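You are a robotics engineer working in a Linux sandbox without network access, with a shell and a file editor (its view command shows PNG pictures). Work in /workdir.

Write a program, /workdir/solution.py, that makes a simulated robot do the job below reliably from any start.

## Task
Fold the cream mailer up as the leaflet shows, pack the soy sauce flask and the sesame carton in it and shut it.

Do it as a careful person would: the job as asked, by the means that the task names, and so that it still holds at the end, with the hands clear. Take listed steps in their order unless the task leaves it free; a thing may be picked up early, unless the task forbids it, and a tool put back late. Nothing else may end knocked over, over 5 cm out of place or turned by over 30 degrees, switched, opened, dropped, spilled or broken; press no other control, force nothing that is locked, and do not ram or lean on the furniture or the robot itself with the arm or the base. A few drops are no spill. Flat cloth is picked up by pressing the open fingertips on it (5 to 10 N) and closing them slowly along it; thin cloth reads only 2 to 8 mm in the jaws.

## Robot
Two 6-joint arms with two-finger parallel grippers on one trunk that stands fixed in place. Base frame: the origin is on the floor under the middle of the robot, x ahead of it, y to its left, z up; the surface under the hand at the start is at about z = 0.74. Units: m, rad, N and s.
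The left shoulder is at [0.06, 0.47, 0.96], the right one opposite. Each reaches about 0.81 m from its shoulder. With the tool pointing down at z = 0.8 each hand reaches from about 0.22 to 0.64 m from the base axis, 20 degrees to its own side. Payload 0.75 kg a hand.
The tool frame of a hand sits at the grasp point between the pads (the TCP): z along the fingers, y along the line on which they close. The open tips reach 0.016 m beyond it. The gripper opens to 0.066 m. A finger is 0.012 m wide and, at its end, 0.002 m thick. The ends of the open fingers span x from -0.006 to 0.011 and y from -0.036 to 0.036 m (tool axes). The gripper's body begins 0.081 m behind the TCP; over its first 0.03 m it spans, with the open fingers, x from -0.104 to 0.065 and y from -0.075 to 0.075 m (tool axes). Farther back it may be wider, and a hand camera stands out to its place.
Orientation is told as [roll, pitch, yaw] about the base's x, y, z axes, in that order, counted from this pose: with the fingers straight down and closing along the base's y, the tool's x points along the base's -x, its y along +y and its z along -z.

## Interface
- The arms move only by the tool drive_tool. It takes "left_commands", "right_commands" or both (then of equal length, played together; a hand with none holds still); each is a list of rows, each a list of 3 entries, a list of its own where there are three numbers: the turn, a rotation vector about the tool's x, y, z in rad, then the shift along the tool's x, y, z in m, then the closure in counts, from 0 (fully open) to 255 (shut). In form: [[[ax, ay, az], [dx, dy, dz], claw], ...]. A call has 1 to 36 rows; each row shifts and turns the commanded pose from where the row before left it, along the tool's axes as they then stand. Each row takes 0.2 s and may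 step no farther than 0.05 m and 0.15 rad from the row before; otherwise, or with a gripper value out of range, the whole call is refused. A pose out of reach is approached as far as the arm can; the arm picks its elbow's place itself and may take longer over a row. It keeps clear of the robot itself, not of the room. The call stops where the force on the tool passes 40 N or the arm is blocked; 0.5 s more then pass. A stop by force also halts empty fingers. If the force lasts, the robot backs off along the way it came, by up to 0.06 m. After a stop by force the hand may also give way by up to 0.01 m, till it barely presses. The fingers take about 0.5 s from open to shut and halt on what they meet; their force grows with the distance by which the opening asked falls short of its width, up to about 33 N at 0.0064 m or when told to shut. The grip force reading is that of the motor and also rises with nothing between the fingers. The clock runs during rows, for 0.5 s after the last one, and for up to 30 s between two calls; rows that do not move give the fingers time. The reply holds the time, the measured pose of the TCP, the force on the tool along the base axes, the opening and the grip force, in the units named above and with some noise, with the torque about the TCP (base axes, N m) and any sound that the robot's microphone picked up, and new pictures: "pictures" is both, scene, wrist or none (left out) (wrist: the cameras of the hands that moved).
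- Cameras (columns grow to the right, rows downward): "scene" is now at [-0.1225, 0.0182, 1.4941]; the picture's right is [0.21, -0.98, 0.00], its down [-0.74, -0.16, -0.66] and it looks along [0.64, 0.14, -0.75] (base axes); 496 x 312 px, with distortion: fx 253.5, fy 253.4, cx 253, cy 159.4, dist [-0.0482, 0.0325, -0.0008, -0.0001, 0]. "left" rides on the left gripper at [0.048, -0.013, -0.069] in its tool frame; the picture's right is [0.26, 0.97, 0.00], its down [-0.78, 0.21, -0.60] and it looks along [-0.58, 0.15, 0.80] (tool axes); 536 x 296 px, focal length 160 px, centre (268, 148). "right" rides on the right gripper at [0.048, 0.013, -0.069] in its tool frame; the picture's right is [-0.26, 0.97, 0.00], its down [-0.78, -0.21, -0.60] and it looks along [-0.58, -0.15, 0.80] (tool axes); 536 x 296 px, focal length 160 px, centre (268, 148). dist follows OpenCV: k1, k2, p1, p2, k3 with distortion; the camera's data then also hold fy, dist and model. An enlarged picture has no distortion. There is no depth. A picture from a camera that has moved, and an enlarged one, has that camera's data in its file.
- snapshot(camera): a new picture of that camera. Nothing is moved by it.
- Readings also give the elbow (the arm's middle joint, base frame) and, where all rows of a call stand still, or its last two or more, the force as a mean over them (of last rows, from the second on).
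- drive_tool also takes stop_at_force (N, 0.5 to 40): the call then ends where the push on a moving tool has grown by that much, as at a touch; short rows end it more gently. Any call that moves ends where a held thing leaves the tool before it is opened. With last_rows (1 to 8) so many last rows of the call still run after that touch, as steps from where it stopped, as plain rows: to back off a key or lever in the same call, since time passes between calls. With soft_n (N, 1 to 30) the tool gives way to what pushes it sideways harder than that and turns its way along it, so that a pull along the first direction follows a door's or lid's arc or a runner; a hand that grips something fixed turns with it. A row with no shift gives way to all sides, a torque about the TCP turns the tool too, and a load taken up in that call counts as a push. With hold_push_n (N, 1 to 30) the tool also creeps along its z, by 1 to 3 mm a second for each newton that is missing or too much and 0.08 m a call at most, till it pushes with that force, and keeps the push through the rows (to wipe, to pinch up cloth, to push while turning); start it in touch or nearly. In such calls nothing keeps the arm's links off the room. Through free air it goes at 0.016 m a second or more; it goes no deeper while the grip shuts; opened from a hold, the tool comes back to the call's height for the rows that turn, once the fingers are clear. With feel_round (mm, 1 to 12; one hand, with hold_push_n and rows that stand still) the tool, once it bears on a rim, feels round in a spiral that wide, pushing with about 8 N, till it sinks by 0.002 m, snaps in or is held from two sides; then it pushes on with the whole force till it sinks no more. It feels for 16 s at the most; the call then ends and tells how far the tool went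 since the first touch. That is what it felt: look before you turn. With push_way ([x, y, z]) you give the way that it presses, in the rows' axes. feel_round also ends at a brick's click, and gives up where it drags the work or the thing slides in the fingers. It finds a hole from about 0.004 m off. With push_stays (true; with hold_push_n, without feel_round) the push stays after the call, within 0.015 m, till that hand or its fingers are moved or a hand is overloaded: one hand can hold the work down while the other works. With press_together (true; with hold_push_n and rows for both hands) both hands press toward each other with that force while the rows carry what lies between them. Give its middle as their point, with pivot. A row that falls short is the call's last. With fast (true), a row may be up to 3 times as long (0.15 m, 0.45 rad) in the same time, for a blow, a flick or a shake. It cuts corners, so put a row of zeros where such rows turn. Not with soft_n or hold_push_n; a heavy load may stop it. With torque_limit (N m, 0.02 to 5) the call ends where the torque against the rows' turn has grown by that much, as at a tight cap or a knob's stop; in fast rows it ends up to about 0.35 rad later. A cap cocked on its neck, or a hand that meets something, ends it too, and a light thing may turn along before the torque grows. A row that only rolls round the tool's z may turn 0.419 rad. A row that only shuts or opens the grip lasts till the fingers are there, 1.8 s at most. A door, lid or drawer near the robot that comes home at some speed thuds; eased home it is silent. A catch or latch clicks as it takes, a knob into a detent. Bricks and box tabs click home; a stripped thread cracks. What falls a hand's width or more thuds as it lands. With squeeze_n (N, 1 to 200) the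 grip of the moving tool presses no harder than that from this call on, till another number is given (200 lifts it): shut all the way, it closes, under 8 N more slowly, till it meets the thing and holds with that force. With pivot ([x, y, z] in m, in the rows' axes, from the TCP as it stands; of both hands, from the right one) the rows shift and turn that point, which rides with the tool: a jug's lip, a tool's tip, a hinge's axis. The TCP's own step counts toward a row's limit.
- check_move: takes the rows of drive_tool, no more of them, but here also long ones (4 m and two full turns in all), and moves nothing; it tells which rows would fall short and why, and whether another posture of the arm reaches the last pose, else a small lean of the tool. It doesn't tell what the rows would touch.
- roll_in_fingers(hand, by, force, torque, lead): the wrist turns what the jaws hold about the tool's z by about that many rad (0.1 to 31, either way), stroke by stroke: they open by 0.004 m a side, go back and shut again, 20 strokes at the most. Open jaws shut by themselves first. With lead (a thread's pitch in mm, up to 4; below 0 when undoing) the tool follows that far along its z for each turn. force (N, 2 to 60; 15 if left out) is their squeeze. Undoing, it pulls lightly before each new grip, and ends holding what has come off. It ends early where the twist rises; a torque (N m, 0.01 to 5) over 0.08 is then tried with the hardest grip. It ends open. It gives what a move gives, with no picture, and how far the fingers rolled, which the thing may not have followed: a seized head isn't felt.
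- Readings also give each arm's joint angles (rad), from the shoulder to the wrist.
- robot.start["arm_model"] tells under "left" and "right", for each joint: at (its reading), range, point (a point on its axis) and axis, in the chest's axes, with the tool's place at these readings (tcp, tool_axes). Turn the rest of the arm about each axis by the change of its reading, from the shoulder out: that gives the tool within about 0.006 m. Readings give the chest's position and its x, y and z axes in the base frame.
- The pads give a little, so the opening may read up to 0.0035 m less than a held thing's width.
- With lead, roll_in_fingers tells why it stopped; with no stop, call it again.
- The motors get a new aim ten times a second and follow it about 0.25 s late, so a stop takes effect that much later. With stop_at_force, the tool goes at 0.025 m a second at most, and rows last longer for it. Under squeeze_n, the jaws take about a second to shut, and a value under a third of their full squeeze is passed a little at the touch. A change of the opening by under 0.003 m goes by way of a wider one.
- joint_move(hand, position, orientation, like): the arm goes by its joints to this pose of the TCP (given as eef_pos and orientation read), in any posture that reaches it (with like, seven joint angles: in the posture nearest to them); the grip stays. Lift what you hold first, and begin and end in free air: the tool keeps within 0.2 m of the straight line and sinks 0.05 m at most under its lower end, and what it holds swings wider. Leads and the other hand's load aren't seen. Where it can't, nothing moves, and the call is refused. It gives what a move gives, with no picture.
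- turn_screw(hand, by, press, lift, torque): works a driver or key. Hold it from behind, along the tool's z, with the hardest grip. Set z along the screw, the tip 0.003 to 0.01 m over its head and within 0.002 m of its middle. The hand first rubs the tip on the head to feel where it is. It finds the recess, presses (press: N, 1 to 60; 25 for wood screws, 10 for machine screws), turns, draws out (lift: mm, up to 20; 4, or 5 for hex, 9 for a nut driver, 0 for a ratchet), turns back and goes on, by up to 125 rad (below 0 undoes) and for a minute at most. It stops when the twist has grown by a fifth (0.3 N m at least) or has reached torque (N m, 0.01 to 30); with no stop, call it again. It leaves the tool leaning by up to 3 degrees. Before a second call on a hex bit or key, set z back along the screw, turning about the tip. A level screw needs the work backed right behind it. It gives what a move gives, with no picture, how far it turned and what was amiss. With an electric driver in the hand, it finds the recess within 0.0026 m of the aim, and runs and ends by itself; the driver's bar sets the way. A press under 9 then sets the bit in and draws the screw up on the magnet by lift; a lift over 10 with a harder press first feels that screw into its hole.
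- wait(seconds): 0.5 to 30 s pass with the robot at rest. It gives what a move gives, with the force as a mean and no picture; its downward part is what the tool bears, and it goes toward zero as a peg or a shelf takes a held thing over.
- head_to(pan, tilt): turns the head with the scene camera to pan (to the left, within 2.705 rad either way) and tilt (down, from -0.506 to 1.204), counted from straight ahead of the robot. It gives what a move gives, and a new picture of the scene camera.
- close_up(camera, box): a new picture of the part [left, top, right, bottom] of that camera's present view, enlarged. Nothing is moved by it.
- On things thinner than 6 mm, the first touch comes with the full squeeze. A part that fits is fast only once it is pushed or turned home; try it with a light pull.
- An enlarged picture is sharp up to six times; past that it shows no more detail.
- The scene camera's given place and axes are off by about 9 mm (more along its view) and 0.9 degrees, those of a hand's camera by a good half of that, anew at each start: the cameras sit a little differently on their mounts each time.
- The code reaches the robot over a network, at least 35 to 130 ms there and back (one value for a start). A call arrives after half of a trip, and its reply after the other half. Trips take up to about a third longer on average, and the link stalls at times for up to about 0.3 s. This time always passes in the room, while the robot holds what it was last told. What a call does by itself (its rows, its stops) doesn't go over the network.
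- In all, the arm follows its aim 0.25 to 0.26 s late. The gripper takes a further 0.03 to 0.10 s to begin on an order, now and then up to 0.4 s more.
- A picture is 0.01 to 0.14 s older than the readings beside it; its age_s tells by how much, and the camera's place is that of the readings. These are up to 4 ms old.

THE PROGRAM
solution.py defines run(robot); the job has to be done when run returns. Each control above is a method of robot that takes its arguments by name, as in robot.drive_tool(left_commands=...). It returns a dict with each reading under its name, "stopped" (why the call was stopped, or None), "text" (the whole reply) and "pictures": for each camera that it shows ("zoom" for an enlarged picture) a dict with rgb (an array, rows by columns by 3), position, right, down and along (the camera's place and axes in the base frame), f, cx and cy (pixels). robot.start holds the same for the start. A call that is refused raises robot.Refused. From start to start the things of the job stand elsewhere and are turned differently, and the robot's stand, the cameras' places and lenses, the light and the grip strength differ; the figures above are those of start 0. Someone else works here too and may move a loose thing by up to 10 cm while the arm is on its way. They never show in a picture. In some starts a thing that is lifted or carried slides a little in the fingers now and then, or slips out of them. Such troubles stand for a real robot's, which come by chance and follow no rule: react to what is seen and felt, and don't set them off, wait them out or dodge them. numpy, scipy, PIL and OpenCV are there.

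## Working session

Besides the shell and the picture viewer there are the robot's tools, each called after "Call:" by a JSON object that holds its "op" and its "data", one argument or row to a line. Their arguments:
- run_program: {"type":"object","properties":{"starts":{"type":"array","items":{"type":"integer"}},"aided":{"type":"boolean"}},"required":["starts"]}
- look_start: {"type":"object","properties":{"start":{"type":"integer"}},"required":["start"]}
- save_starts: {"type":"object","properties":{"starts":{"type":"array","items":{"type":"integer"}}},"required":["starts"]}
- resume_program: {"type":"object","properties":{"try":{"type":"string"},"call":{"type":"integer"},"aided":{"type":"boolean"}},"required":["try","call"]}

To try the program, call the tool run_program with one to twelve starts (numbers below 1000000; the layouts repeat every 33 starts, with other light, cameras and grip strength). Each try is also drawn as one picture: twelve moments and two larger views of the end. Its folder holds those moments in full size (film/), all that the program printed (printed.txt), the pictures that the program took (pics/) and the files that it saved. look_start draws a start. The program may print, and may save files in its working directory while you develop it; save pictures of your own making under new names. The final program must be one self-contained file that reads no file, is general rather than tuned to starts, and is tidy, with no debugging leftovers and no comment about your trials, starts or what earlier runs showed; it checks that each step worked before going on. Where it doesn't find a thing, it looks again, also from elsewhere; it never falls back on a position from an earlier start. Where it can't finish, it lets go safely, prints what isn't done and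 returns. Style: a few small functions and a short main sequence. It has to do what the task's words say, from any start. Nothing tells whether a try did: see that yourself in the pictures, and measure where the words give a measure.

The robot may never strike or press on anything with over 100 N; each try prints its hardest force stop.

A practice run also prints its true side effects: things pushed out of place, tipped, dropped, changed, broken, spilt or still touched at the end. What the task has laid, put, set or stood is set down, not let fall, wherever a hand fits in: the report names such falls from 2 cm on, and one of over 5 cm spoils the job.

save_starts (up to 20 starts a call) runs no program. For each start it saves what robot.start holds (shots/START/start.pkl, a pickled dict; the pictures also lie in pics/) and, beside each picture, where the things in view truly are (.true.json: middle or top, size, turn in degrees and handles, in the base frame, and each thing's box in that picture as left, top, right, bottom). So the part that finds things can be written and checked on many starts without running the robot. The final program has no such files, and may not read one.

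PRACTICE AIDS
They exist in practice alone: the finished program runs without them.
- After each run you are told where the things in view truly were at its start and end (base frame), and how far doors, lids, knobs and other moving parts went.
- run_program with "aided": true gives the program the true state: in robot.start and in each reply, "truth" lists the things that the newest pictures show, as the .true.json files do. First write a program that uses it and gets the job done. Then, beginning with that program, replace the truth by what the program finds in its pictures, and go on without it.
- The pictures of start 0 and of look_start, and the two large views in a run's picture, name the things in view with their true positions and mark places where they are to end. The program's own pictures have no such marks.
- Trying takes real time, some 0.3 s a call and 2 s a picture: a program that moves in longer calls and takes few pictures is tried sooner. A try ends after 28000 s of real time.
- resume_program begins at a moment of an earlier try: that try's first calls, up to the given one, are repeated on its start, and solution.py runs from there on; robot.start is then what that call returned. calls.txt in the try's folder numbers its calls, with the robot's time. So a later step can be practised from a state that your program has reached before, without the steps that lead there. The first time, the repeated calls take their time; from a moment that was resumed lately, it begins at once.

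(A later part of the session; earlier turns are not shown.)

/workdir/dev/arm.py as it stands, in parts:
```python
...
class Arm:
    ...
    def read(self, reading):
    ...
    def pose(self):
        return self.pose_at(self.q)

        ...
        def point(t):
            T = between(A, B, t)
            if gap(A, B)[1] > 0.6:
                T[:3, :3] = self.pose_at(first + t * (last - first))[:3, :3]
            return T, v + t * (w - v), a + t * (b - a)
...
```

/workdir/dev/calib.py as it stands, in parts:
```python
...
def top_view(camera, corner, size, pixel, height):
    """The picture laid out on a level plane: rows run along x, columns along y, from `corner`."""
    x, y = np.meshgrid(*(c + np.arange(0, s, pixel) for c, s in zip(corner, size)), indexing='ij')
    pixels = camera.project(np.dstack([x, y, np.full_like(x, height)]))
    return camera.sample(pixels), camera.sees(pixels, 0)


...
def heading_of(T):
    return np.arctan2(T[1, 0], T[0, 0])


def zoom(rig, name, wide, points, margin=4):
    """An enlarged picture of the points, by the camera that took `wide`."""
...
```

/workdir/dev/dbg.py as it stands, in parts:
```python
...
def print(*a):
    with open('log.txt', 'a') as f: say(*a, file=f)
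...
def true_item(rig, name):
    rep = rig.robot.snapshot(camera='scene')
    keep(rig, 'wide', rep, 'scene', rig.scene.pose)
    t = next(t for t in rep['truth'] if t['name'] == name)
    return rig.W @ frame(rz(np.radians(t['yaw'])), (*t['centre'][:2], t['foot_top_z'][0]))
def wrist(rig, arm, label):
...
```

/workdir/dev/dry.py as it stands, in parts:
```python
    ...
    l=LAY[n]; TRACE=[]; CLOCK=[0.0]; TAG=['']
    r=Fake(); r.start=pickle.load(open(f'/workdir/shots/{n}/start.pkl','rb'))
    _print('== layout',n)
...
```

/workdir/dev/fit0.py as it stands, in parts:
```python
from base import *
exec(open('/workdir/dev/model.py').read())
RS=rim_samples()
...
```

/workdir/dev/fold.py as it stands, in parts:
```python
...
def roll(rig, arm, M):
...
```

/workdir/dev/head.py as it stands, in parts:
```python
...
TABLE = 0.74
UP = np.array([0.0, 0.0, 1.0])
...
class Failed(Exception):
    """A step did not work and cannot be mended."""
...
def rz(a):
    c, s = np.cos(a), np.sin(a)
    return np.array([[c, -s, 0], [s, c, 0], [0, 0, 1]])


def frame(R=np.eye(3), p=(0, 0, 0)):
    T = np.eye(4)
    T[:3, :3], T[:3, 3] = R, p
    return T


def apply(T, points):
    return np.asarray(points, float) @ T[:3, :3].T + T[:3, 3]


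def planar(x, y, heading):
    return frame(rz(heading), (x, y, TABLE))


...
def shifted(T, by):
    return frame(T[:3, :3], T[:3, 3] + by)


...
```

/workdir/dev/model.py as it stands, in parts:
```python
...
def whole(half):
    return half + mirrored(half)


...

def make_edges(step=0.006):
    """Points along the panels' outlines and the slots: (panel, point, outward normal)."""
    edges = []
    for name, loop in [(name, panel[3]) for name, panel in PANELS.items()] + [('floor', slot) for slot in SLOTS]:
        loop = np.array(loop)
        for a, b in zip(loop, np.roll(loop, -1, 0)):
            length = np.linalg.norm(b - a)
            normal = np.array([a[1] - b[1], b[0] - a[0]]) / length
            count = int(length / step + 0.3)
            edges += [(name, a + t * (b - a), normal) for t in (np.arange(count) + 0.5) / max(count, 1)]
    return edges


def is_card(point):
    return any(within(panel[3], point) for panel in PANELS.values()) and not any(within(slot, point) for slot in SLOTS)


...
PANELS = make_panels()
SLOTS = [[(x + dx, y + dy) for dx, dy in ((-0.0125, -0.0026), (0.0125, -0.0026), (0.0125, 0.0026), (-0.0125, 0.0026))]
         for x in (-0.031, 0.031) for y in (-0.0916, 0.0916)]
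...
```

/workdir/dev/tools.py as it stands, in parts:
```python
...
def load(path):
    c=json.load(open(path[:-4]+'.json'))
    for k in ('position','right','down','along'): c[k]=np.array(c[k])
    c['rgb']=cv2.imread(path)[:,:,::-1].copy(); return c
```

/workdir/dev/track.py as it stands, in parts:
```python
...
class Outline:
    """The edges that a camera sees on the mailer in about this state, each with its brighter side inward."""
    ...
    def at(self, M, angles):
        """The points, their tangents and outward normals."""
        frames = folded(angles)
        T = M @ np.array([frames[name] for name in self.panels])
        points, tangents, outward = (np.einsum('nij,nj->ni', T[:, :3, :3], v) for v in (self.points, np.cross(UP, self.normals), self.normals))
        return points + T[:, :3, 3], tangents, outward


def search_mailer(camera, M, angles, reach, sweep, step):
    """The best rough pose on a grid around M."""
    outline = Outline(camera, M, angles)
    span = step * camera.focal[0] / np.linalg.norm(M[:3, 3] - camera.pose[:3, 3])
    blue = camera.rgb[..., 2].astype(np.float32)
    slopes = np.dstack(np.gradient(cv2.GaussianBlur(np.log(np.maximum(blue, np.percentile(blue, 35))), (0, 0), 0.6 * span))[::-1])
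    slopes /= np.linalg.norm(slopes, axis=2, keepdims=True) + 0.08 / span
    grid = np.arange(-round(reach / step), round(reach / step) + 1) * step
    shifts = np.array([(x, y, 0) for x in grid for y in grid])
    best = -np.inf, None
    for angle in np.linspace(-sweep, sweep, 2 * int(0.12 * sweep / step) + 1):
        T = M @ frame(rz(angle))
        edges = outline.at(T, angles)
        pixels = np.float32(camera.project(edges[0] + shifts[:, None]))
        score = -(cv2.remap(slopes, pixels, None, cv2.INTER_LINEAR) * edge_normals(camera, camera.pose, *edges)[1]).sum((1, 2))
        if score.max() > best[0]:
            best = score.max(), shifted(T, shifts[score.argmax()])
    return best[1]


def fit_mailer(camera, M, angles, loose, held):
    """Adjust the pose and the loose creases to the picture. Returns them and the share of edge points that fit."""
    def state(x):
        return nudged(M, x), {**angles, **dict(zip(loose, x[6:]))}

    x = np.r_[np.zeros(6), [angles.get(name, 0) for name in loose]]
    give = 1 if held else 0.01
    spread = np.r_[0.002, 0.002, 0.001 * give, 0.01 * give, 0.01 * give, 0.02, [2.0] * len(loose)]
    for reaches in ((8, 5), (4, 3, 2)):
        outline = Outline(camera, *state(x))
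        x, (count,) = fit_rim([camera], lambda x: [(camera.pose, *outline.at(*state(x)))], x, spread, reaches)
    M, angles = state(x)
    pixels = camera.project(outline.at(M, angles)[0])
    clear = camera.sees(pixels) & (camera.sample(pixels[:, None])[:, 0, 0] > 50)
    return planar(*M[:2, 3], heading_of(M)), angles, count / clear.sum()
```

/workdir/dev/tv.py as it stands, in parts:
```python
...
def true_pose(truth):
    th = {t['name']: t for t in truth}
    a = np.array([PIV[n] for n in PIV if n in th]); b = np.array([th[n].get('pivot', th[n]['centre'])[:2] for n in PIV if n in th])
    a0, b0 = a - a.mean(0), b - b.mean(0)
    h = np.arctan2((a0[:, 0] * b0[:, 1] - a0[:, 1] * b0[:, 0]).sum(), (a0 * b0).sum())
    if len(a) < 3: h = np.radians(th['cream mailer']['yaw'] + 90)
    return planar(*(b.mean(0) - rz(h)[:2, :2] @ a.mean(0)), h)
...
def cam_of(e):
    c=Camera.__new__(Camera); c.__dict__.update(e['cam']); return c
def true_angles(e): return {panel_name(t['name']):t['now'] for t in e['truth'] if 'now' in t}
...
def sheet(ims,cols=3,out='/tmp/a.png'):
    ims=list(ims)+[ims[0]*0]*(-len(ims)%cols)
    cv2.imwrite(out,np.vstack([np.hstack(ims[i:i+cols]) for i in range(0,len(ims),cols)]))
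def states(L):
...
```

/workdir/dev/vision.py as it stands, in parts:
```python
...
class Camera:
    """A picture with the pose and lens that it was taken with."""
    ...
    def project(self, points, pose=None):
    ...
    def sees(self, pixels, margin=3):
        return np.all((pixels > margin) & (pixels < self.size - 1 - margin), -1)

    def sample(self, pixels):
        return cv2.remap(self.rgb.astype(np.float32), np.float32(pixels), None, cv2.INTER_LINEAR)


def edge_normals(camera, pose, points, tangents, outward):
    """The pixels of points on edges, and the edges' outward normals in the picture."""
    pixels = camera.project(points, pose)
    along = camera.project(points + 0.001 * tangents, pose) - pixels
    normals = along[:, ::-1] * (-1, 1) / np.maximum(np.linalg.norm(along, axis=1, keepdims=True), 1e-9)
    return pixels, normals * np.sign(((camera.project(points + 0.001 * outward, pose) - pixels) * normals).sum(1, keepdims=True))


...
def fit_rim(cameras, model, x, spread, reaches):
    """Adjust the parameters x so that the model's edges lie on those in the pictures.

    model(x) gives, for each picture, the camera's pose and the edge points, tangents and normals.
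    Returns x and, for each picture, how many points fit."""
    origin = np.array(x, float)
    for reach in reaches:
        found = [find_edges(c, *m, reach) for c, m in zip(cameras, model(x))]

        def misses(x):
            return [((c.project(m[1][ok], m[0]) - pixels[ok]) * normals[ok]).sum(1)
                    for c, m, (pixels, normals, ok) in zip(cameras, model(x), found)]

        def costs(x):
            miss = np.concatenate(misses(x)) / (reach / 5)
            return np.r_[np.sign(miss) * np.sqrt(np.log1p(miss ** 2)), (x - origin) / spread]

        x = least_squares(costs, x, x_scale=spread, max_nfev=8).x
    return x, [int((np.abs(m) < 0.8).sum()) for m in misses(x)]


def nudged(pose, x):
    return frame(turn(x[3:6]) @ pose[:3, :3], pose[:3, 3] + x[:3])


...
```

View /tmp/a.png

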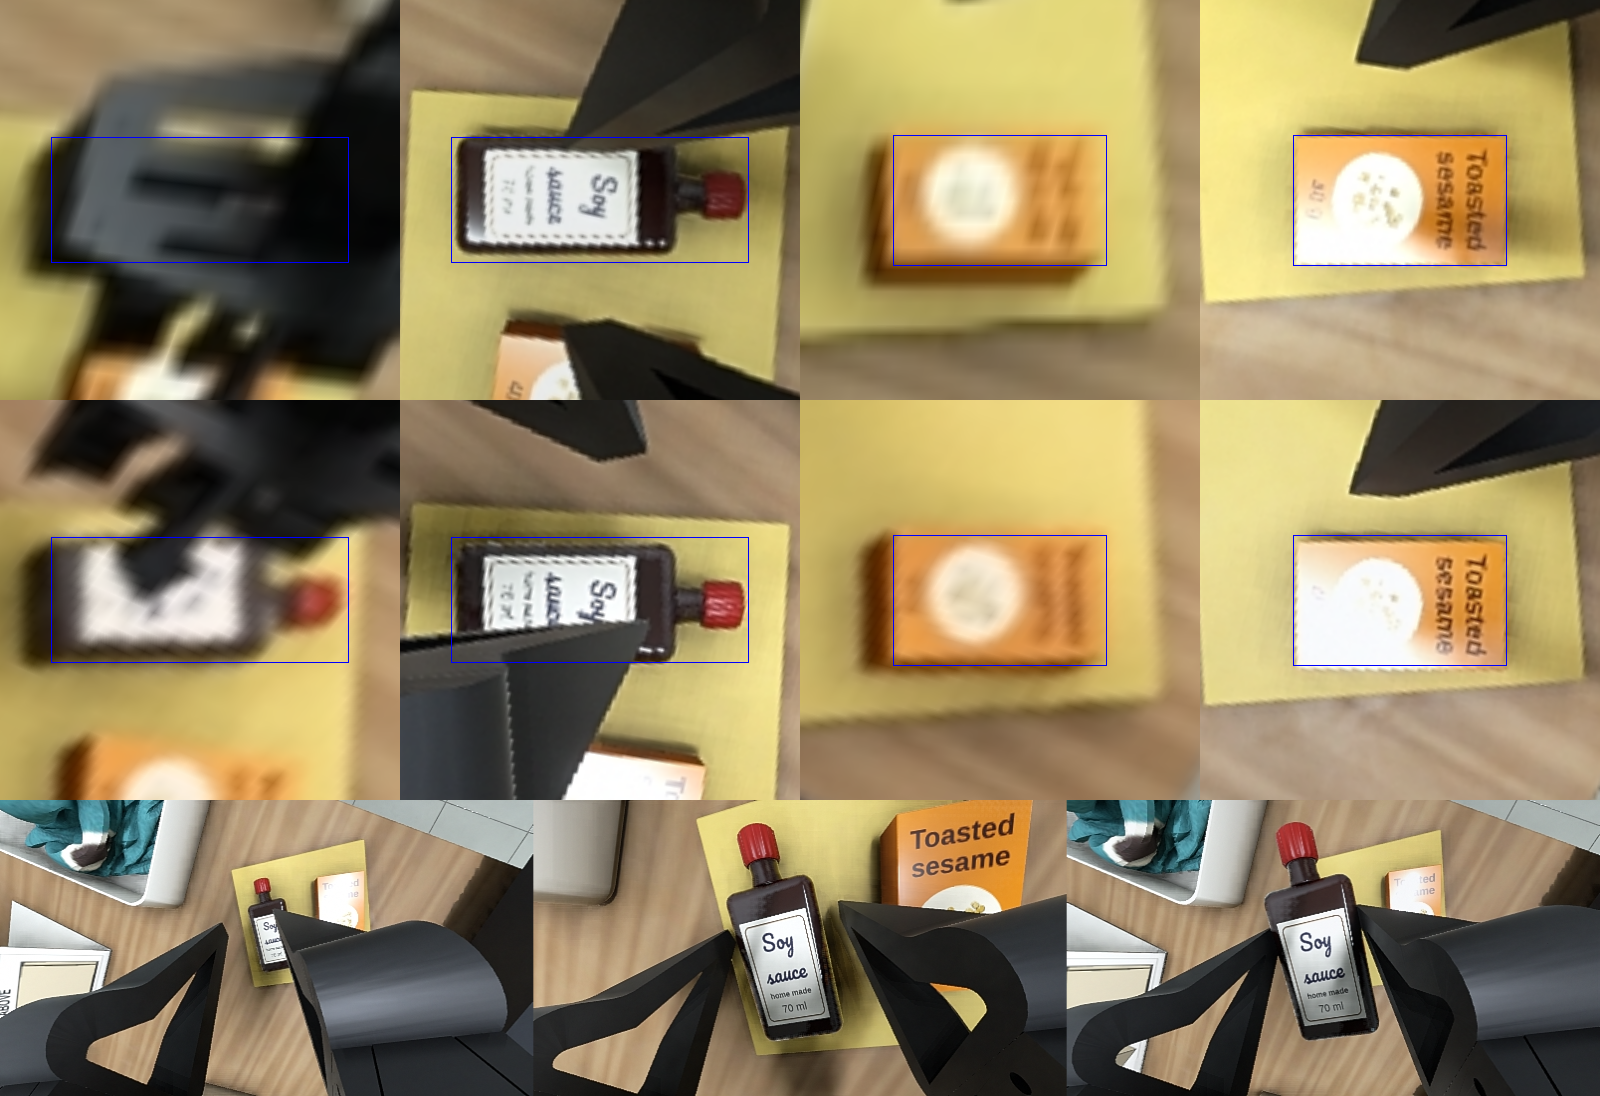

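```bash
cd /workdir; python3 - <<'E'
s=open('/workdir/dev/track.py').read()
old=s[s.index('def search_mailer'):s.index('def fit_mailer')]
new='''def search(camera, edges, pose, reach, sweep, step, radius, floor=0):
    """The best pose on a grid around this one for a thing of this radius, and its score (0 to 1).

    edges(pose) gives the thing's edge points, tangents and normals. The darkest `floor` percent of the picture count as plain."""
    span = step * camera.focal[0] / np.linalg.norm(pose[:3, 3] - camera.pose[:3, 3])
    blue = camera.rgb[..., 2].astype(np.float32)
    blue = np.log(np.maximum(blue, np.percentile(blue, floor)) + 15)
    slopes = np.dstack(np.gradient(cv2.GaussianBlur(blue, (0, 0), 0.6 * span))[::-1])
    slopes /= np.linalg.norm(slopes, axis=2, keepdims=True) + 0.07 / span
    grid = np.arange(-round(reach / step), round(reach / step) + 1) * step
    shifts = np.array([(x, y, 0) for x in grid for y in grid])
    best = -np.inf, None
    for angle in np.linspace(-sweep, sweep, 2 * int(radius * sweep / step) + 1):
        T = pose @ frame(rz(angle))
        points, *ways = edges(T)
        pixels = np.float32(camera.project(points + shifts[:, None]))
        score = -(cv2.remap(slopes, pixels, None, cv2.INTER_LINEAR) * edge_normals(camera, camera.pose, points, *ways)[1]).sum(2).mean(1)
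        if score.max() > best[0]:
            best = score.max(), shifted(T, shifts[score.argmax()])
    return best[::-1]


def search_mailer(camera, M, angles, reach, sweep, step):
    outline = Outline(camera, M, angles)
    return search(camera, lambda T: outline.at(T, angles), M, reach, sweep, step, 0.12, 35)[0]


'''
open('/workdir/dev/track.py','w').write(s.replace(old,new))
s=open('/workdir/dev/model.py').read()
old=s[s.index('def make_edges'):s.index('def is_card')]
new='''def rectangle(x0, y0, x1, y1):
    return [(x0, y1), (x1, y1), (x1, y0), (x0, y0)]


def around(loop, step=0.006):
    """Points along a clockwise outline, each with its outward normal."""
    loop = np.array(loop)
    for a, b in zip(loop, np.roll(loop, -1, 0)):
        length = np.linalg.norm(b - a)
        count = int(length / step + 0.3)
        for t in (np.arange(count) + 0.5) / max(count, 1):
            yield a + t * (b - a), np.array([a[1] - b[1], b[0] - a[0]]) / length


'''
s=s.replace(old,new)
old=s[s.index('SLOTS = '):s.index('RIM = ')]
new='''SLOTS = [rectangle(x - 0.0125, y - 0.0026, x + 0.0125, y + 0.0026) for x in (-0.031, 0.031) for y in (-0.0916, 0.0916)]
EDGES = ([(name, *edge) for name, panel in PANELS.items() for edge in around(panel[3])] +
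         [('floor', point, -normal) for slot in SLOTS for point, normal in around(slot)])
'''
open('/workdir/dev/model.py','w').write(s.replace(old,new))
E
cat > dev/goods.py <<'E'

# ---------------------------------------------------------------- finding the goods

BOARD = 0.008
GOODS_AREA = planar(0.43, -0.2, 0)


class Item:
    """A dark, flat thing with a white label. Its frame: origin under its middle, y along it."""

    def __init__(self, name, outline, label, height, level):
        self.name, self.height, self.level = name, height, level
        self.outline, self.label = ([np.c_[v, np.zeros(len(v))] for v in zip(*around(loop, 0.005))] for loop in (outline, label))

    def edges(self, camera, T):
        """Its edge points as the camera sees them, with their tangents and their normals toward the darker side."""
        points, normals = self.outline
        far = ((apply(np.linalg.inv(T), camera.pose[:3, 3]) - points) * normals).sum(1) < 0
        points = np.r_[points + np.outer(np.where(far, self.height - 0.002, 0.002), UP), self.label[0] + self.height * UP]
        normals = np.r_[-normals, self.label[1]] @ T[:3, :3].T
        return apply(T, points), np.cross(UP, normals), normals

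    def find(self, camera, near, reach, sweep, step):
        """Its pose, searched from coarse to fine, and how well that matches (0 to 1)."""
        def edges(T):
            return self.edges(camera, T)

        rough = search(camera, edges, near, reach, sweep, step, 0.045)[0]
        return search(camera, edges, rough, 1.5 * step, 30 * step, 0.001, 0.06)


FLASK = Item('soy sauce flask', whole([(-0.0595, 0.024), (0.03, 0.024), (0.03, 0.008), (0.0595, 0.01)]), rectangle(-0.048, -0.0185, 0.016, 0.0185), 0.022, 0.014)
CARTON = Item('sesame carton', rectangle(-0.0425, -0.026, 0.0425, 0.026),
              [(-0.0095 + 0.018 * np.cos(a), -0.018 * np.sin(a)) for a in np.arange(20) * np.pi / 10], 0.02, 0.032)


def find_board(camera, pixel=0.003):
    """The outline of the yellow board."""
    corner = np.array([0.15, -0.55])
    view, _ = top_view(camera, corner, (0.6, 0.7), pixel, TABLE + BOARD)
    red, green, blue = (view.transpose(2, 0, 1) + 1)
    yellow = cv2.morphologyEx(np.uint8((green > 0.84 * red) & (blue < 0.7 * green) & (red > 60)), cv2.MORPH_OPEN, np.ones((3, 3)))
    count, labels, stats, _ = cv2.connectedComponentsWithStats(cv2.dilate(yellow, np.ones((9, 9))))
    if count < 2:
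        return None
    cells = np.argwhere(yellow & (labels == 1 + stats[1:, cv2.CC_STAT_AREA].argmax()))
    return corner + pixel * cv2.boxPoints(cv2.minAreaRect(np.float32(cells)))
E
cat > /tmp/g.py <<'E'
exec(open('/workdir/dev/tv.py').read()); exec(open('/workdir/dev/goods.py').read())
import json
from multiprocessing import Pool
cv2.setNumThreads(1)
def tpose(t,W): return W@frame(rz(np.radians(t['yaw']+90)),(*t['centre'][:2],0.748))
def one(n):
    st=pickle.load(open(f'/workdir/shots/{n}/start.pkl','rb')); cam=Camera(st['pictures']['scene'])
    tr=json.load(open(f'/workdir/shots/{n}/pics/000_scene.true.json')); tr=tr if isinstance(tr,list) else tr['things']
    s='%2d'%n
    for it in (FLASK,CARTON):
        t=next(t for t in tr if t['name']==it.name); t0=time.time()
        T,sc=it.find(cam,shifted(GOODS_AREA,BOARD*UP),0.24,np.pi,0.005); d=np.linalg.inv(tpose(t,np.eye(4)))@T
        s+=' | %5.0f %5.0f %5.0f  %.2f'%(*(T[:2,3]-t['centre'][:2])*1000,np.degrees(heading_of(d)),sc)
    b=find_board(cam)
    return s+' | board %s %s %.1fs'%((1000*b.mean(0)).round(),(1000*np.linalg.norm(b[:2]-b[1:3],axis=1)).round(),time.time()-t0)
for s in Pool(2).map(one,range(20)): print(s)
E
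export OMP_NUM_THREADS=1; python3 /tmp/g.py
```

```text
 0 |    -7    16     1  0.38 |   171   -93    98  0.31 | board [ 440. -175.] [172. 179.] 6.2s
 1 |    16   -13     2  0.40 |    13   -11    -0  0.39 | board [ 399. -316.] [176. 174.] 6.5s
 2 |    13    23    -1  0.44 |    13    26    -0  0.38 | board [ 410. -219.] [175. 181.] 6.2s
 3 |    -8    23    -1  0.38 |    -7    22    -1  0.37 | board [ 348. -300.] [183. 185.] 6.4s
 4 |    23   -10    -2  0.39 |    20    -8    -2  0.42 | board [ 449. -243.] [194. 193.] 6.1s
 5 |     6    -5     0  0.47 |     3    -8    -0  0.39 | board [ 423. -148.] [193. 196.] 6.1s
 6 |    13    -1     0  0.55 |    35    83  -173  0.37 | board [ 351. -171.] [191. 184.] 6.0s
 7 |    20   -14     0  0.48 |    16   -15    -0  0.43 | board [ 375. -315.] [179. 178.] 6.0s
 8 |     3    10    -0  0.37 |   172   344   115  0.33 | board [ 427. -311.] [178. 173.] 7.5s
 9 |   -82   -10   172  0.23 |     8   -15    -1  0.37 | board [ 588. -243.] [182. 183.] 6.3s
10 |   -13    -6    -1  0.42 |   -12    -5     2  0.46 | board [ 395. -226.] [185. 182.] 6.3s
11 |    24   -12     2  0.40 |    21    -5     1  0.31 | board [ 356. -274.] [189. 186.] 7.2s
12 |     4    -8     1  0.38 |     2    -9     2  0.41 | board [ 383. -277.] [174. 173.] 6.2s
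13 |    18   -16    -1  0.39 |    17   -16     2  0.28 | board [ 419. -254.] [178. 177.] 6.5s
14 |    16    -6     0  0.35 |   234  -102    28  0.26 | board [ 409. -279.] [196. 190.] 6.4s
15 |    16    35     1  0.48 |    12   -52     8  0.33 | board [ 503. -171.] [277. 665.] 6.1s
16 |    26    -7     0  0.40 |    22    -2     1  0.31 | board [ 391. -253.] [192. 184.] 6.3s
17 |    -1    -2    -1  0.52 |     0     1    -2  0.40 | board [ 352. -308.] [175. 175.] 6.6s
18 |    14   -11    -2  0.37 |     9   -12    -1  0.31 | board [ 406. -105.] [187. 184.] 6.2s
19 |    24    10     0  0.41 |    21    12    -1  0.41 | board [ 389. -202.] [181. 186.] 6.1s
```

```bash
cd /workdir; cat > /tmp/g2.py <<'E'
exec(open('/workdir/dev/tv.py').read()); exec(open('/workdir/dev/goods.py').read())
import json
np.set_printoptions(precision=2)
def tpose(t,W): return W@frame(rz(np.radians(t['yaw']+90)),(*t['centre'][:2],0.748))
for n in (0,1,2,4,5,7,10,12,13,15,16,17,18,19):
    st=pickle.load(open(f'/workdir/shots/{n}/start.pkl','rb')); cam=Camera(st['pictures']['scene'])
    tr=json.load(open(f'/workdir/shots/{n}/pics/000_scene.true.json')); tr=tr if isinstance(tr,list) else tr['things']
    t=next(t for t in tr if t['name']==FLASK.name); F,sc=FLASK.find(cam,tpose(t,np.eye(4)),0.04,0.1,0.004)
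    W=F@np.linalg.inv(tpose(t,np.eye(4))); C=tpose(next(t for t in tr if t['name']==CARTON.name),W)
    view,seen=top_view(cam,np.array([0.25,-0.42]),(0.35,0.42),0.004,TABLE)
    def tint(c): c=np.log(np.asarray(c,float)+4); return -np.diff(c,axis=-1)*-1
    wood=np.median(tint(view[seen]),0)
    def col(T,p): return cam.sample(cam.project(apply(T,[p]))[None])[0,0]
    mid=(F[:3,3]+C[:3,3])/2
    print(n,'wood',wood,'cap',tint(col(F,(0.05,0,0.016)))-wood,'orange',tint(col(C,(0.014,0.018,0.02)))-wood,'yellow',tint(col(frame(F[:3,:3],mid),(0.07,0,0)))-wood,tint(col(frame(F[:3,:3],mid),(-0.07,0,0)))-wood)
E
python3 /tmp/g2.py
```

```text
0 wood [-0.18 -0.37] cap [-0.44 -0.04] orange [-0.16 -0.38] yellow [ 0.08 -0.29] [ 0.08 -0.28]
1 wood [-0.21 -0.42] cap [-0.45 -0.12] orange [-0.17 -0.48] yellow [ 0.1  -0.25] [ 0.09 -0.32]
2 wood [-0.2  -0.32] cap [-0.67 -0.02] orange [-0.19 -0.43] yellow [ 0.09 -0.28] [ 0.1  -0.28]
4 wood [-0.14 -0.29] cap [-0.48 -0.07] orange [-0.14 -0.37] yellow [ 0.09 -0.25] [ 0.08 -0.31]
5 wood [-0.13 -0.3 ] cap [-0.44  0.16] orange [-0.11 -0.27] yellow [ 0.1  -0.16] [ 0.06 -0.28]
7 wood [-0.2  -0.29] cap [-0.47  0.16] orange [-0.11 -0.37] yellow [ 0.1  -0.22] [ 0.09 -0.28]
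10 wood [-0.18 -0.34] cap [-0.43  0.14] orange [-0.19 -0.37] yellow [ 0.08 -0.27] [ 0.09 -0.31]
12 wood [-0.21 -0.38] cap [-0.52  0.14] orange [-0.17 -0.43] yellow [ 0.09 -0.29] [ 0.1  -0.31]
13 wood [-0.21 -0.34] cap [-0.43  0.09] orange [-0.08 -0.22] yellow [ 0.07 -0.28] [ 0.09 -0.23]
15 wood [-0.17 -0.36] cap [-0.63  0.14] orange [-0.14 -0.44] yellow [ 0.08 -0.22] [ 0.08 -0.25]
16 wood [-0.17 -0.34] cap [-0.56  0.19] orange [-0.01 -0.26] yellow [ 0.14 -0.21] [ 0.08 -0.27]
17 wood [-0.2  -0.39] cap [-0.72  0.15] orange [-0.22 -0.44] yellow [ 0.09 -0.29] [ 0.09 -0.28]
18 wood [-0.17 -0.32] cap [-0.41  0.12] orange [-0.11 -0.31] yellow [ 0.1  -0.23] [ 0.08 -0.26]
19 wood [-0.17 -0.27] cap [-0.7   0.13] orange [-0.13 -0.3 ] yellow [ 0.08 -0.25] [ 0.09 -0.3 ]
```

```bash
cd /workdir; cat > /tmp/g.py <<'E'
exec(open('/workdir/dev/tv.py').read()); exec(open('/workdir/dev/goods.py').read())
def tpose(t,W): return W@frame(rz(np.radians(t['yaw']+90)),(*t['centre'][:2],t['foot_top_z'][0]))
for r in (4,5,6,7,8):
    L=pickle.load(open(f'/workdir/runs/056_start{r}/log.pkl','rb'))
    H=[i for i,e in enumerate(L) if e['label']=='hover']; P=[i for i,e in enumerate(L) if e['label']=='packed']
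    for i,p,it in zip(H,P,(FLASK,CARTON)):
        s='%d %s'%(r,it.name[-6:])
        for j in (i,i+1,i+2,p):
            e=L[j]; cam=cam_of(e); t=next((t for t in e['truth'] if t['name']==it.name),None)
            if t is None: s+=' | none'; continue
            T0=tpose(t,e['W']); T,sc=it.find(cam,T0,0.02,0.2,0.003); d=np.linalg.inv(T0)@T
            far=it.find(cam,shifted(T0,T0[:3,:3]@(0.05,0.05,0)),0.015,0.2,0.003)[1]
            s+=' | %4.1f %4.1f %4.1f %.2f (%.2f)'%(*d[:2,3]*1000,np.degrees(heading_of(d)),sc,far)
        d=np.linalg.inv(e['W']@true_pose(e['truth']))@T0
        print(s,d[:3,3]*1000,'%.0f'%np.degrees(heading_of(d)),t['tilt'])
E
export OMP_NUM_THREADS=1; python3 /tmp/g.py
```

```text
4  flask |  0.7  1.9  0.0 0.52 (0.12) | -1.9  0.7 -1.0 0.43 (0.12) | -1.5  1.6  1.0 0.47 (0.10) |  0.0  0.0 -0.0 0.55 (0.15) [1.5 3.9 3. ] -93 0
4 carton |  2.9  3.4  1.0 0.28 (0.15) |  0.5  1.9 -0.6 0.40 (0.14) | -0.7  1.2  1.0 0.46 (0.22) |  0.4 -2.2  1.0 0.51 (0.21) [ 3.4 -0.  25. ] -90 0
5  flask |  1.5  1.7 -0.0 0.47 (0.14) |  2.4  2.1 -1.0 0.39 (0.09) |  3.7  1.6 -0.0 0.52 (0.10) |  1.0 -0.2  1.0 0.55 (0.23) [0.2 3.7 3. ] 90 0
5 carton |  4.2  4.7 -1.6 0.28 (0.09) |  0.9  0.5  1.0 0.48 (0.09) | -0.1  2.2 -0.6 0.49 (0.12) |  2.4  1.5 -1.0 0.45 (0.32) [ 1.6  2.3 25. ] 90 0
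6  flask | -0.4  0.9  0.0 0.57 (0.12) | -0.4  0.9 -1.0 0.43 (0.13) |  4.1  0.7  0.0 0.50 (0.13) |  3.1  0.3  1.0 0.53 (0.18) [ 0.1 -0.6  3. ] 89 0
6 carton | -0.9 -0.5 -10.4 0.30 (0.09) | -2.6 -1.5  2.1 0.43 (0.11) | -3.1 -0.6 -1.0 0.55 (0.09) | -1.5 -1.7  0.6 0.51 (0.29) [ 3.4 -2.9 25. ] 90 0
7  flask |  0.2 -1.4 -0.6 0.29 (0.13) |  1.1 -2.0 -2.1 0.41 (0.14) |  1.1 -2.0 -0.0 0.50 (0.15) |  1.0 -0.2 -1.0 0.50 (0.16) [-0.8 -0.1  3. ] 88 0
7 carton |  4.1  1.2 -1.0 0.22 (0.17) | -1.0 -1.8  1.0 0.50 (0.17) | -1.0 -1.8 -0.0 0.41 (0.21) | -1.7  1.5 -0.6 0.56 (0.21) [ 2.7  2.1 25. ] -90 0
8  flask | -0.7  1.9 -1.0 0.52 (0.14) | -2.0  2.5 -0.0 0.47 (0.13) | -2.0  2.4  1.0 0.44 (0.18) |  0.7 -1.2 -2.1 0.54 (0.15) [1.2 1.9 3. ] -92 0
8 carton |  0.5 -0.9  0.6 0.36 (0.12) | -0.5  3.1  9.4 0.41 (0.12) | -0.5  0.9 -1.0 0.46 (0.26) |  1.2 -3.4  1.0 0.48 (0.21) [ 4.2  2.8 25. ] -91 0
```

```bash
cd /workdir; mkdir -p dev/old; cp dev/{head,model,vision,arm,calib,fold,pack,plan,main,dbg}.py dev/old/; mv dev/e[0-9]*.py dev/state*.py dev/old/
python3 - <<'E'
s=open('/workdir/dev/track.py').read()
s=s[:s.index('def search(')]+'''class Contrast:
    """The edges in a picture, blurred for a search in steps of this size near this point. Its darkest `floor` percent count as plain."""

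    def __init__(self, camera, point, step, floor=0):
        self.camera, self.step = camera, step
        span = step * camera.focal[0] / np.linalg.norm(point - camera.pose[:3, 3])
        blue = camera.rgb[..., 2].astype(np.float32)
        blue = np.log(np.maximum(blue, np.percentile(blue, floor)) + 15)
        slopes = np.dstack(np.gradient(cv2.GaussianBlur(blue, (0, 0), 0.6 * span))[::-1])
        self.slopes = slopes / (np.linalg.norm(slopes, axis=2, keepdims=True) + 0.07 / span)

    def match(self, edges, shifts=np.zeros((1, 3))):
        """How well each edge point is borne out (-1 to 1), for each of the shifts."""
        pixels = np.float32(self.camera.project(edges[0] + shifts[:, None]))
        return -(cv2.remap(self.slopes, pixels, None, cv2.INTER_LINEAR) * edge_normals(self.camera, self.camera.pose, *edges)[1]).sum(2)

    def search(self, edges_at, pose, reach, sweep, radius):
        """The best match on a grid around the pose, for a thing of this radius, and the pose there."""
        grid = np.arange(-round(reach / self.step), round(reach / self.step) + 1) * self.step
        shifts = np.array([(x, y, 0) for x in grid for y in grid])
        found = []
        for angle in np.linspace(-sweep, sweep, 2 * int(radius * sweep / self.step) + 1):
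            T = pose @ frame(rz(angle))
            scores = self.match(edges_at(T), shifts).mean(1)
            found.append((scores.max(), shifted(T, shifts[scores.argmax()])))
        return max(found, key=lambda match: match[0])


def fit_mailer(camera, M, angles, loose, held):
    """Adjust the pose and the loose creases to the picture. Returns them and the share of edge points that fit."""
    def state(x):
        return nudged(M, x), {**angles, **dict(zip(loose, x[6:]))}

    x = np.r_[np.zeros(6), [angles[name] for name in loose]]
    give = 1 if held else 0.01
    spread = np.r_[0.002, 0.002, 0.001 * give, 0.01 * give, 0.01 * give, 0.02, [2.0] * len(loose)]
    for reaches in ((8, 5), (4, 3, 2)):
        outline = Outline(camera, *state(x))
        x, (count,) = fit_rim([camera], lambda x: [(camera.pose, *outline.at(*state(x)))], x, spread, reaches)
    M, angles = state(x)
    pixels = camera.project(outline.at(M, angles)[0])
    clear = camera.sees(pixels) & (camera.sample(pixels[:, None])[:, 0, 0] > 50)
    return planar(*M[:2, 3], heading_of(M)), angles, count / max(clear.sum(), 60)


def scan_crease(contrast, M, angles, name):
    """The angle of one crease that best explains the picture."""
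    def score(angle):
        state = {**angles, name: angle}
        return (contrast.match(Outline(contrast.camera, M, state).at(M, state)) - 0.2).sum() + 3 * (angle == angles[name])

    step = 2.5 if name in ('back', 'lid') else 5
    return max([angles[name], *np.arange(-10, 116, step)], key=score)


class Mailer:
    """What is known of the mailer: its pose, and the angles of the creases that have been bent."""

    def __init__(self, rig, pose):
        self.rig, self.pose, self.angles, self.locked = rig, pose, {}, set()

    def expect(self, angles, lock=False):
        self.angles.update(angles)
        self.locked.update(angles if lock else ())

    def picture(self, margin):
        corners = [(x, y, z) for x in (-0.1 - margin, 0.1 + margin) for y in (-0.2 - margin, 0.2 + margin) for z in (0, 0.2)]
        return zoom(self.rig, self.rig.scene, apply(self.pose, corners))

    def locate(self, camera, reach, sweep, step, doubtful, held):
        angles = {**dict.fromkeys(doubtful, 0), **self.angles}
        contrast, outline = Contrast(camera, self.pose[:3, 3], step, 35), Outline(camera, self.pose, angles)
        _, pose = contrast.search(lambda T: outline.at(T, angles), self.pose, reach, sweep, 0.12)
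        for name in doubtful:
            angles[name] = scan_crease(contrast, pose, angles, name)
        return fit_mailer(camera, pose, angles, [name for name in angles if name not in self.locked], held)

    def look(self, *doubtful, held=False):
        """Find the mailer anew, first near its last place and then farther off. The doubtful creases may stand at any angle."""
        for _ in range(3):
            pose, angles, share = self.locate(self.picture(0), 0.021, 0.13, 0.003, doubtful, held)
            if share > 0.55:
                self.pose, self.angles = pose, angles
                return pose
            self.pose, self.angles, _ = self.locate(self.picture(0.1), 0.13, 0.6, 0.006, doubtful, held)
        raise Failed('the mailer was lost from sight')
'''
open('/workdir/dev/track.py','w').write(s)
E
cat > /tmp/t.py <<'E'
exec(open('/workdir/dev/tv.py').read())
import collections
from multiprocessing import Pool
cv2.setNumThreads(1)
def one(r):
    L=pickle.load(open('/workdir/runs/%s/log.pkl'%r,'rb')); n=collections.Counter(); out=[]
    for i,e,a,loose,held in states(L):
        n[e['label']]+=1; k=(e['label'],n[e['label']])
        test={('over',1):('left back ear',25),('raised',1):('left back ear',0),('raised',2):('left front ear',0),('released',1):('back',40),('released',2):('front',40),('ear done',1):('left back ear',40),('ear done',2):('left front ear',40),
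              ('let go',1):('left outer',10),('held',1):('left back ear',90),('flap',1):('flap',20),('wings',1):('left wing',50),('shut',1):('lid',60),('pinned',1):('lid',60)}.get(k)
        if not test: continue
        cam=cam_of(e); T=e['W']@true_pose(e['truth']); ta=true_angles(e); s=''
        for start in (a.get(test[0],0),test[1]):
            t=time.time(); b=Mailer(None,e['M']); b.angles={**dict.fromkeys(loose,0),**a,test[0]:start}; b.locked=set(b.angles)-set(loose)-{test[0]}
            M,ang,mis=b.locate(cam,0.021,0.13,0.003,[test[0]],held); d=np.linalg.inv(T)@M
            s+='%4.0f %3.1f %2.0f'%(ang[test[0]],np.linalg.norm(d[:2,3])*1000,100*mis)
        out.append((k+test,s))
    return out
D=collections.OrderedDict()
for out in Pool(2).map(one,sys.argv[1:]):
    for k,s in out: D.setdefault(k,[]).append(s)
for k,d in D.items(): print(('%s %d %s %d'%k).ljust(29),'|'.join(d))
E
export OMP_NUM_THREADS=1; time python3 /tmp/t.py 056_start{4,5,6,7,8}
```

```text
over 1 left back ear 25          1 0.1 97   1 0.1 97|   0 0.1 98   0 0.1 98|   1 0.1 96   1 0.1 96|   0 0.2 81   0 0.2 81|   1 0.1 98   1 0.1 98
raised 1 left back ear 0        27 0.1 90  27 0.1 90|  27 0.1 88  27 0.1 89|  27 0.4 90  28 0.4 90|  27 0.2 79  27 0.2 79|  27 0.3 88  27 0.3 88
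released 1 back 40              86 0.2 90  86 0.2 90|  85 0.9 85  85 0.9 85|  87 0.7 89  87 0.7 89|  87 0.1 91  87 0.1 91|  87 0.0 88  87 0.0 88
raised 2 left front ear 0       24 0.4 92   3 0.4 88|  26 1.0 88  26 1.0 88|  26 0.8 87   4 0.8 83|  24 0.4 86   9 0.4 83|   4 0.3 81   4 0.3 81
released 2 front 40             87 0.8 91  87 0.8 92|  85 1.7 86  85 1.7 86|  87 0.5 88  87 0.5 88|  87 0.2 87  87 0.2 87|  87 0.6 88  87 0.6 88
held 1 left back ear 90          3 0.6 88   3 0.6 88|   4 0.9 82   4 0.9 82|   3 0.8 85   3 0.8 86|   3 0.8 83   3 0.8 83|   3 0.3 84   3 0.3 84
ear done 1 left back ear 40     90 0.6 84  90 0.6 84|  90 1.3 85  90 1.3 85|  89 0.5 84  89 0.5 84|  88 0.8 83  88 0.8 83|  89 0.1 83  89 0.1 83
ear done 2 left front ear 40    93 0.4 85  93 0.4 85|  98 1.3 83  98 1.3 84|  94 0.5 85  94 0.5 85|  98 0.7 83  98 0.7 83|  92 0.4 81  92 0.4 81
let go 1 left outer 10          48 0.4 88  48 0.4 88|  49 0.8 89  49 0.8 89|  47 0.7 91  47 0.7 91|  49 0.6 90  49 0.6 90|  47 0.3 85  47 0.3 85
flap 1 flap 20                  63 1.1 75  63 1.4 75|  65 0.8 73  65 0.8 72|  65 1.0 71  65 0.9 72|  66 3.0 74  66 3.0 74|  64 1.3 74  64 1.0 75
wings 1 left wing 50           105 0.7 86 105 0.7 86| 105 0.6 88  50 0.6 80| 105 1.1 87 105 1.1 87| 100 2.0 86 105 2.0 87|  90 0.2 86  90 0.2 86
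pinned 1 lid 60                  1 0.7 72   1 0.7 72|  -0 0.5 72  -0 0.5 72|   0 1.2 70   0 1.2 70|  -0 1.9 85  -0 1.9 86|   1 0.2 77   1 0.2 79
shut 1 lid 60                   93 0.7 82  82 0.6 83|  92 0.2 87  92 0.3 90|  93 1.3 82  82 1.4 83|  92 2.2 79  92 2.2 79|  93 1.0 86  97 3.3 67
real	2m20.196s
user	4m3.880s
sys	0m2.902s
```

```bash
cd /workdir; cat > /tmp/s.py <<'E'
exec(open('/workdir/dev/tv.py').read())
ims=[]
for r in (4,8):
    L=pickle.load(open(f'/workdir/runs/056_start{r}/log.pkl','rb'))
    i,e,a,loose,held=[s for s in states(L) if s[1]['label']=='raised'][1]
    cam=cam_of(e); T=e['W']@true_pose(e['truth']); c=Contrast(cam,T[:3,3],0.003,35)
    print(r,[(x,int((c.match(Outline(cam,T,{**a,'left front ear':x}).at(T,{**a,'left front ear':x}))-0.2).sum())) for x in range(-5,45,5)])
    for x in (4,25): ims.append(picture(cam,T,{**a,'left front ear':x},str(x),3)[330:,100:900])
sheet(ims,2)
E
python3 /tmp/s.py
```

```text
4 [(-5, 111), (0, 112), (5, 112), (10, 112), (15, 112), (20, 113), (25, 113), (30, 112), (35, 109), (40, 107)]
8 [(-5, 127), (0, 130), (5, 130), (10, 130), (15, 132), (20, 132), (25, 132), (30, 131), (35, 129), (40, 126)]
```

View /tmp/a.png

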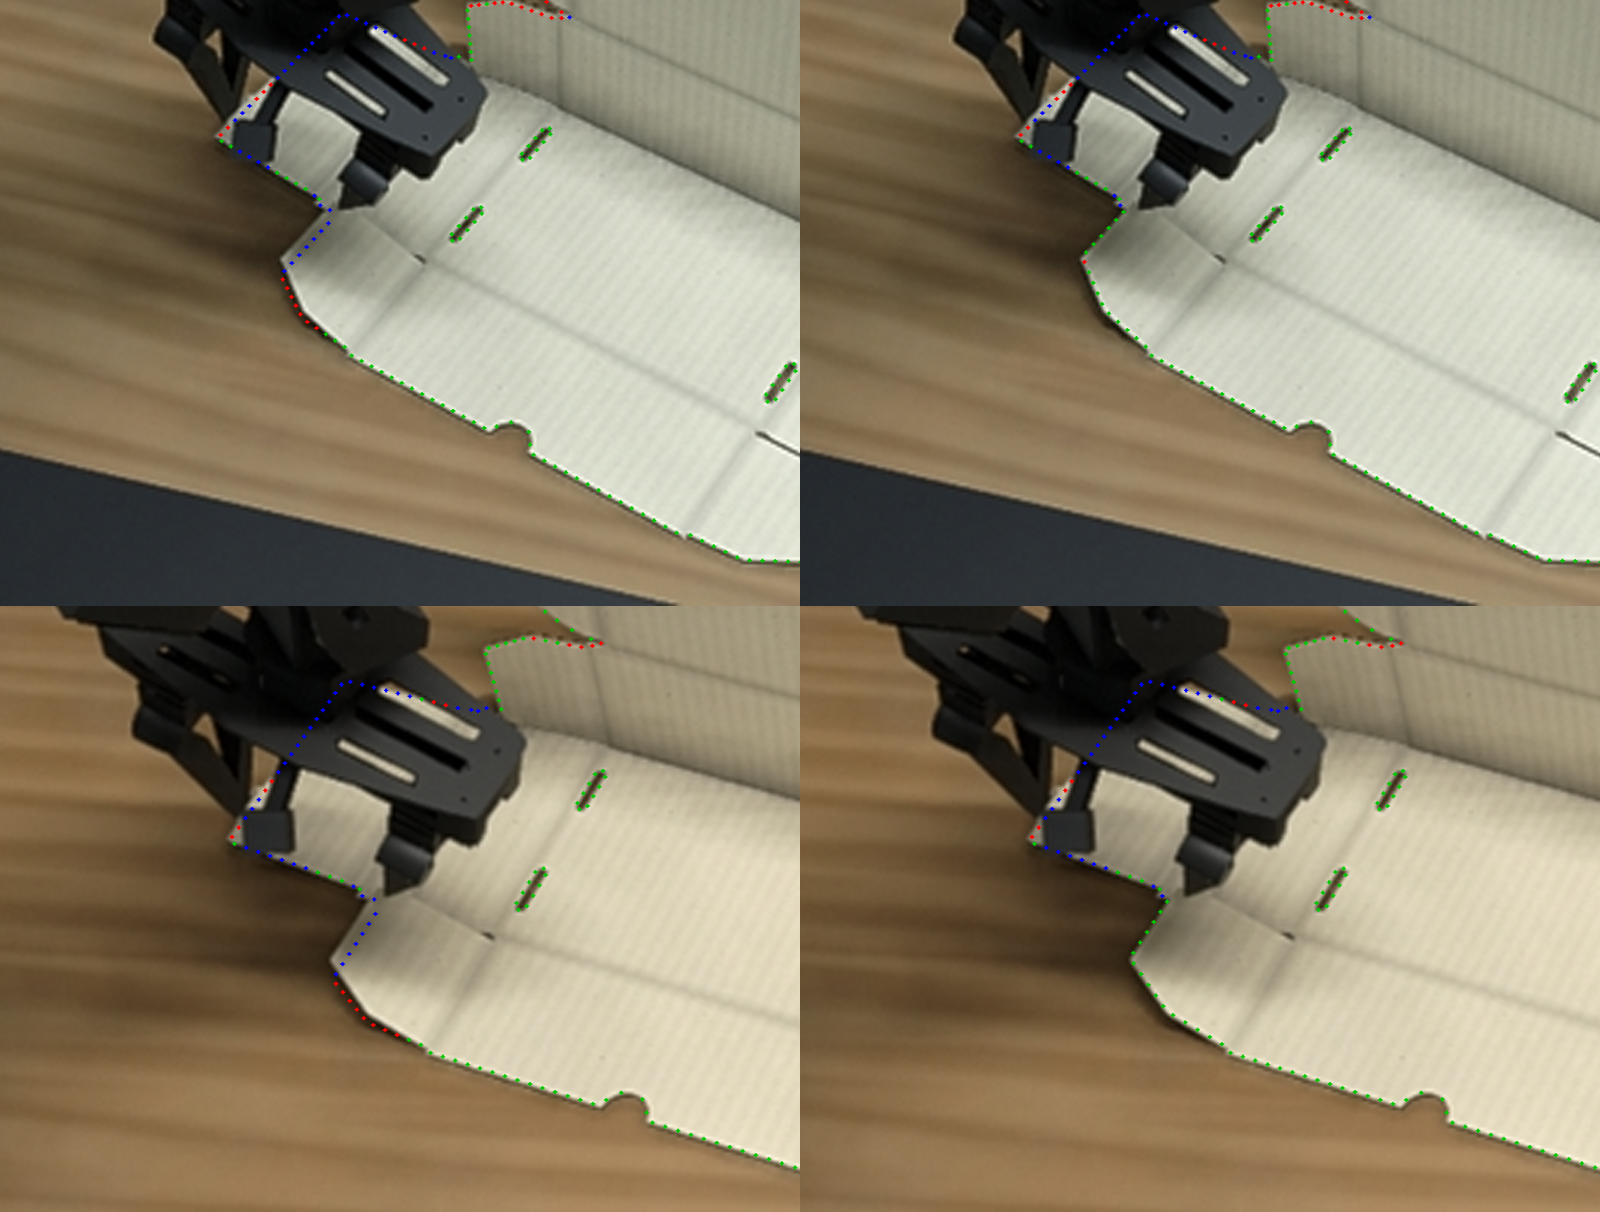

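```bash
cd /workdir; ls runs/056_start4; grep -c . runs/056_start4/calls.txt; sed -n 100,102p runs/056_start4/calls.txt | cut -c1-300; for r in 4 5 6 7 8; do echo == $r; grep -iE 'heard' runs/056_start$r/log.txt | sed -E 's/\|.*\|.*(heard.*)/\1/' | cut -c1-120 | tr '\n' ';'; echo; grep -ci click runs/056_start$r/calls.txt; grep -E '^[0-9]+ (eased|145)' runs/056_start$r/log.txt | cut -d' ' -f1,2 | tr '\n' ' '; done; cat dev/dry.py
```

```text
calls.txt
data.pkl
film
film.png
log.pkl
log.txt
pics
printed.txt
solution.py
276
100 218.6 s drive_tool
101 218.6 s close_up
102 220.8 s drive_tool
== 4
36 dragged heard: click, click;48 dragged heard: click, click;
0
31 145 34 eased 37 eased 46 145 49 eased == 5
33 dragged heard: click, click;45 dragged heard: click, click;
0
31 145 34 eased 43 145 46 eased == 6
33 dragged heard: click, click;45 dragged heard: click, click;
0
31 145 34 eased 43 145 46 eased == 7
33 dragged heard: click, click;46 eased heard: click, click;
0
31 145 34 eased 43 145 46 eased == 8
33 dragged heard: click, click;45 dragged heard: click, click;
0
31 145 34 eased 43 145 46 eased "offline dry run of solution.py on seen layouts: kinematics only.  python3 dev/dry.py [-v] layouts..."
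import sys,pickle,json,glob,itertools
import numpy as np
src=open('/workdir/solution.py').read()
exec(src)
print=say
args=sys.argv[1:]; V=bool(args and args[0]=='-v' and args.pop(0))
LAY=pickle.load(open('/workdir/dev/layouts.pkl','rb'))
_t=Arm.target
def target(self,T,o,p):
    last=self.posture(self.aim); r=_t(self,T,o,p); q=self.posture(T)
    if np.abs(q-last).max()>0.45: print('!! fast joint after',TAG[0],self.name,np.degrees(q).round())
    TRACE.append((self.name,T,o,q,TAG[0])); return r
Arm.target=target
def play(self,rows,**kw):
    self.heard='click'; n=max(len(r) for r in rows.values()); CLOCK[0]+=0.2*n+0.6*np.ceil(n/36)
    for a in rows:
        for t in rows[a]:
            r=a.row(*t)
            if np.linalg.norm(r[0])>0.15 or np.linalg.norm(r[1])>0.05: print('!! long row',TAG[0],a.name,np.linalg.norm(r[0]),np.linalg.norm(r[1]))
        a.q=a.posture(a.aim); a.width=a.opening+0.003
Rig.play=play
def jump(self,arm,T,posture=None):
    arm.q=arm.posture(T) if posture is None else posture; arm.command=arm.q; arm.aim=T; CLOCK[0]+=2.5
Rig.jump=jump
class Fake:
    def wait(self,seconds): CLOCK[0]+=seconds
def show(rig,M,label='',**k):
    TAG[0]=label
    if V: print('  %.0fs'%CLOCK[0],label,*[np.degrees(a.q).round().astype(int) for a in rig.arms])
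def look(rig,M,label='',**k):
    show(rig,M,label); rig.angles={n:80 for n in PANELS}; return M
def wrist(*a): pass
def setup(robot):
    rig=Rig(robot)
    for arm in rig.arms: park(rig,arm)
    m=l['cream mailer']; return rig,planar(*m['centre'][:2],np.radians(m['yaw']+90))
def true_clutter(rig):
    f,c=l['soy sauce flask'],l['sesame carton']
    B=planar(*(np.add(f['centre'],c['centre'])/2)[:2],np.radians(f['yaw']-3))
    g=np.linspace(-0.085,0.085,12); return apply(B,[(x,y,0) for x in g for y in g])
def true_item(rig,n): return frame(rz(np.radians(l[n]['yaw'])),(*l[n]['centre'][:2],0.748))
corners=np.array(list(itertools.product((-0.028,0.028),(-0.075,0.075),(-0.097,-0.125)))+list(itertools.product((-0.104,),(-0.024,0.024),(-0.1,-0.15)))+list(itertools.product((0.065,),(-0.03,0.03),(-0.083,-0.115)))+list(itertools.product((-0.035,0.035),(-0.035,0.035),(-0.24,))))
_print=say
for n in (map(int,args) if args else LAY):
    l=LAY[n]; TRACE=[]; CLOCK=[0.0]; TAG=['']
    r=Fake(); r.start=pickle.load(open(f'/workdir/shots/{n}/start.pkl','rb'))
    _print('== layout',n)
    print=lambda *a,**k: _print(*a,**k) if V or str(a[0]).startswith('!!') else None
    try: job(r)
    except Exception as e:
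        import traceback; _print('   FAILED after',TAG[0],repr(e),[f.name for f in traceback.extract_tb(e.__traceback__)][1:])
    seen=set()
    for nm,T,o,q,tag in TRACE:
        P=apply(T,corners)
        if P[:,2].min()<TABLE+0.004 and (tag,nm,'t') not in seen: seen.add((tag,nm,'t')); print('!! table after',tag,nm,round(P[:,2].min()-TABLE,3))
        if ((P[:,0]<0.19)&(P[:,2]<0.845)).any() and (tag,nm,'p') not in seen: seen.add((tag,nm,'p')); print('!! platform after',tag,nm)
        for it in ITEMS:
            d=apply(np.linalg.inv(true_item(0,it)),np.r_[P,T[None,:3,3]])
            if nm=='right' and tag not in('open','packed') and ((np.abs(d[:,:2])<np.array(ITEMS[it][:2])/2+0.02).all(1)&(d[:,2]<0.035)).any() and (tag,it) not in seen: seen.add((tag,it)); print('!! near',it,'after',tag)
    _print('   time %.0f'%CLOCK[0])
```

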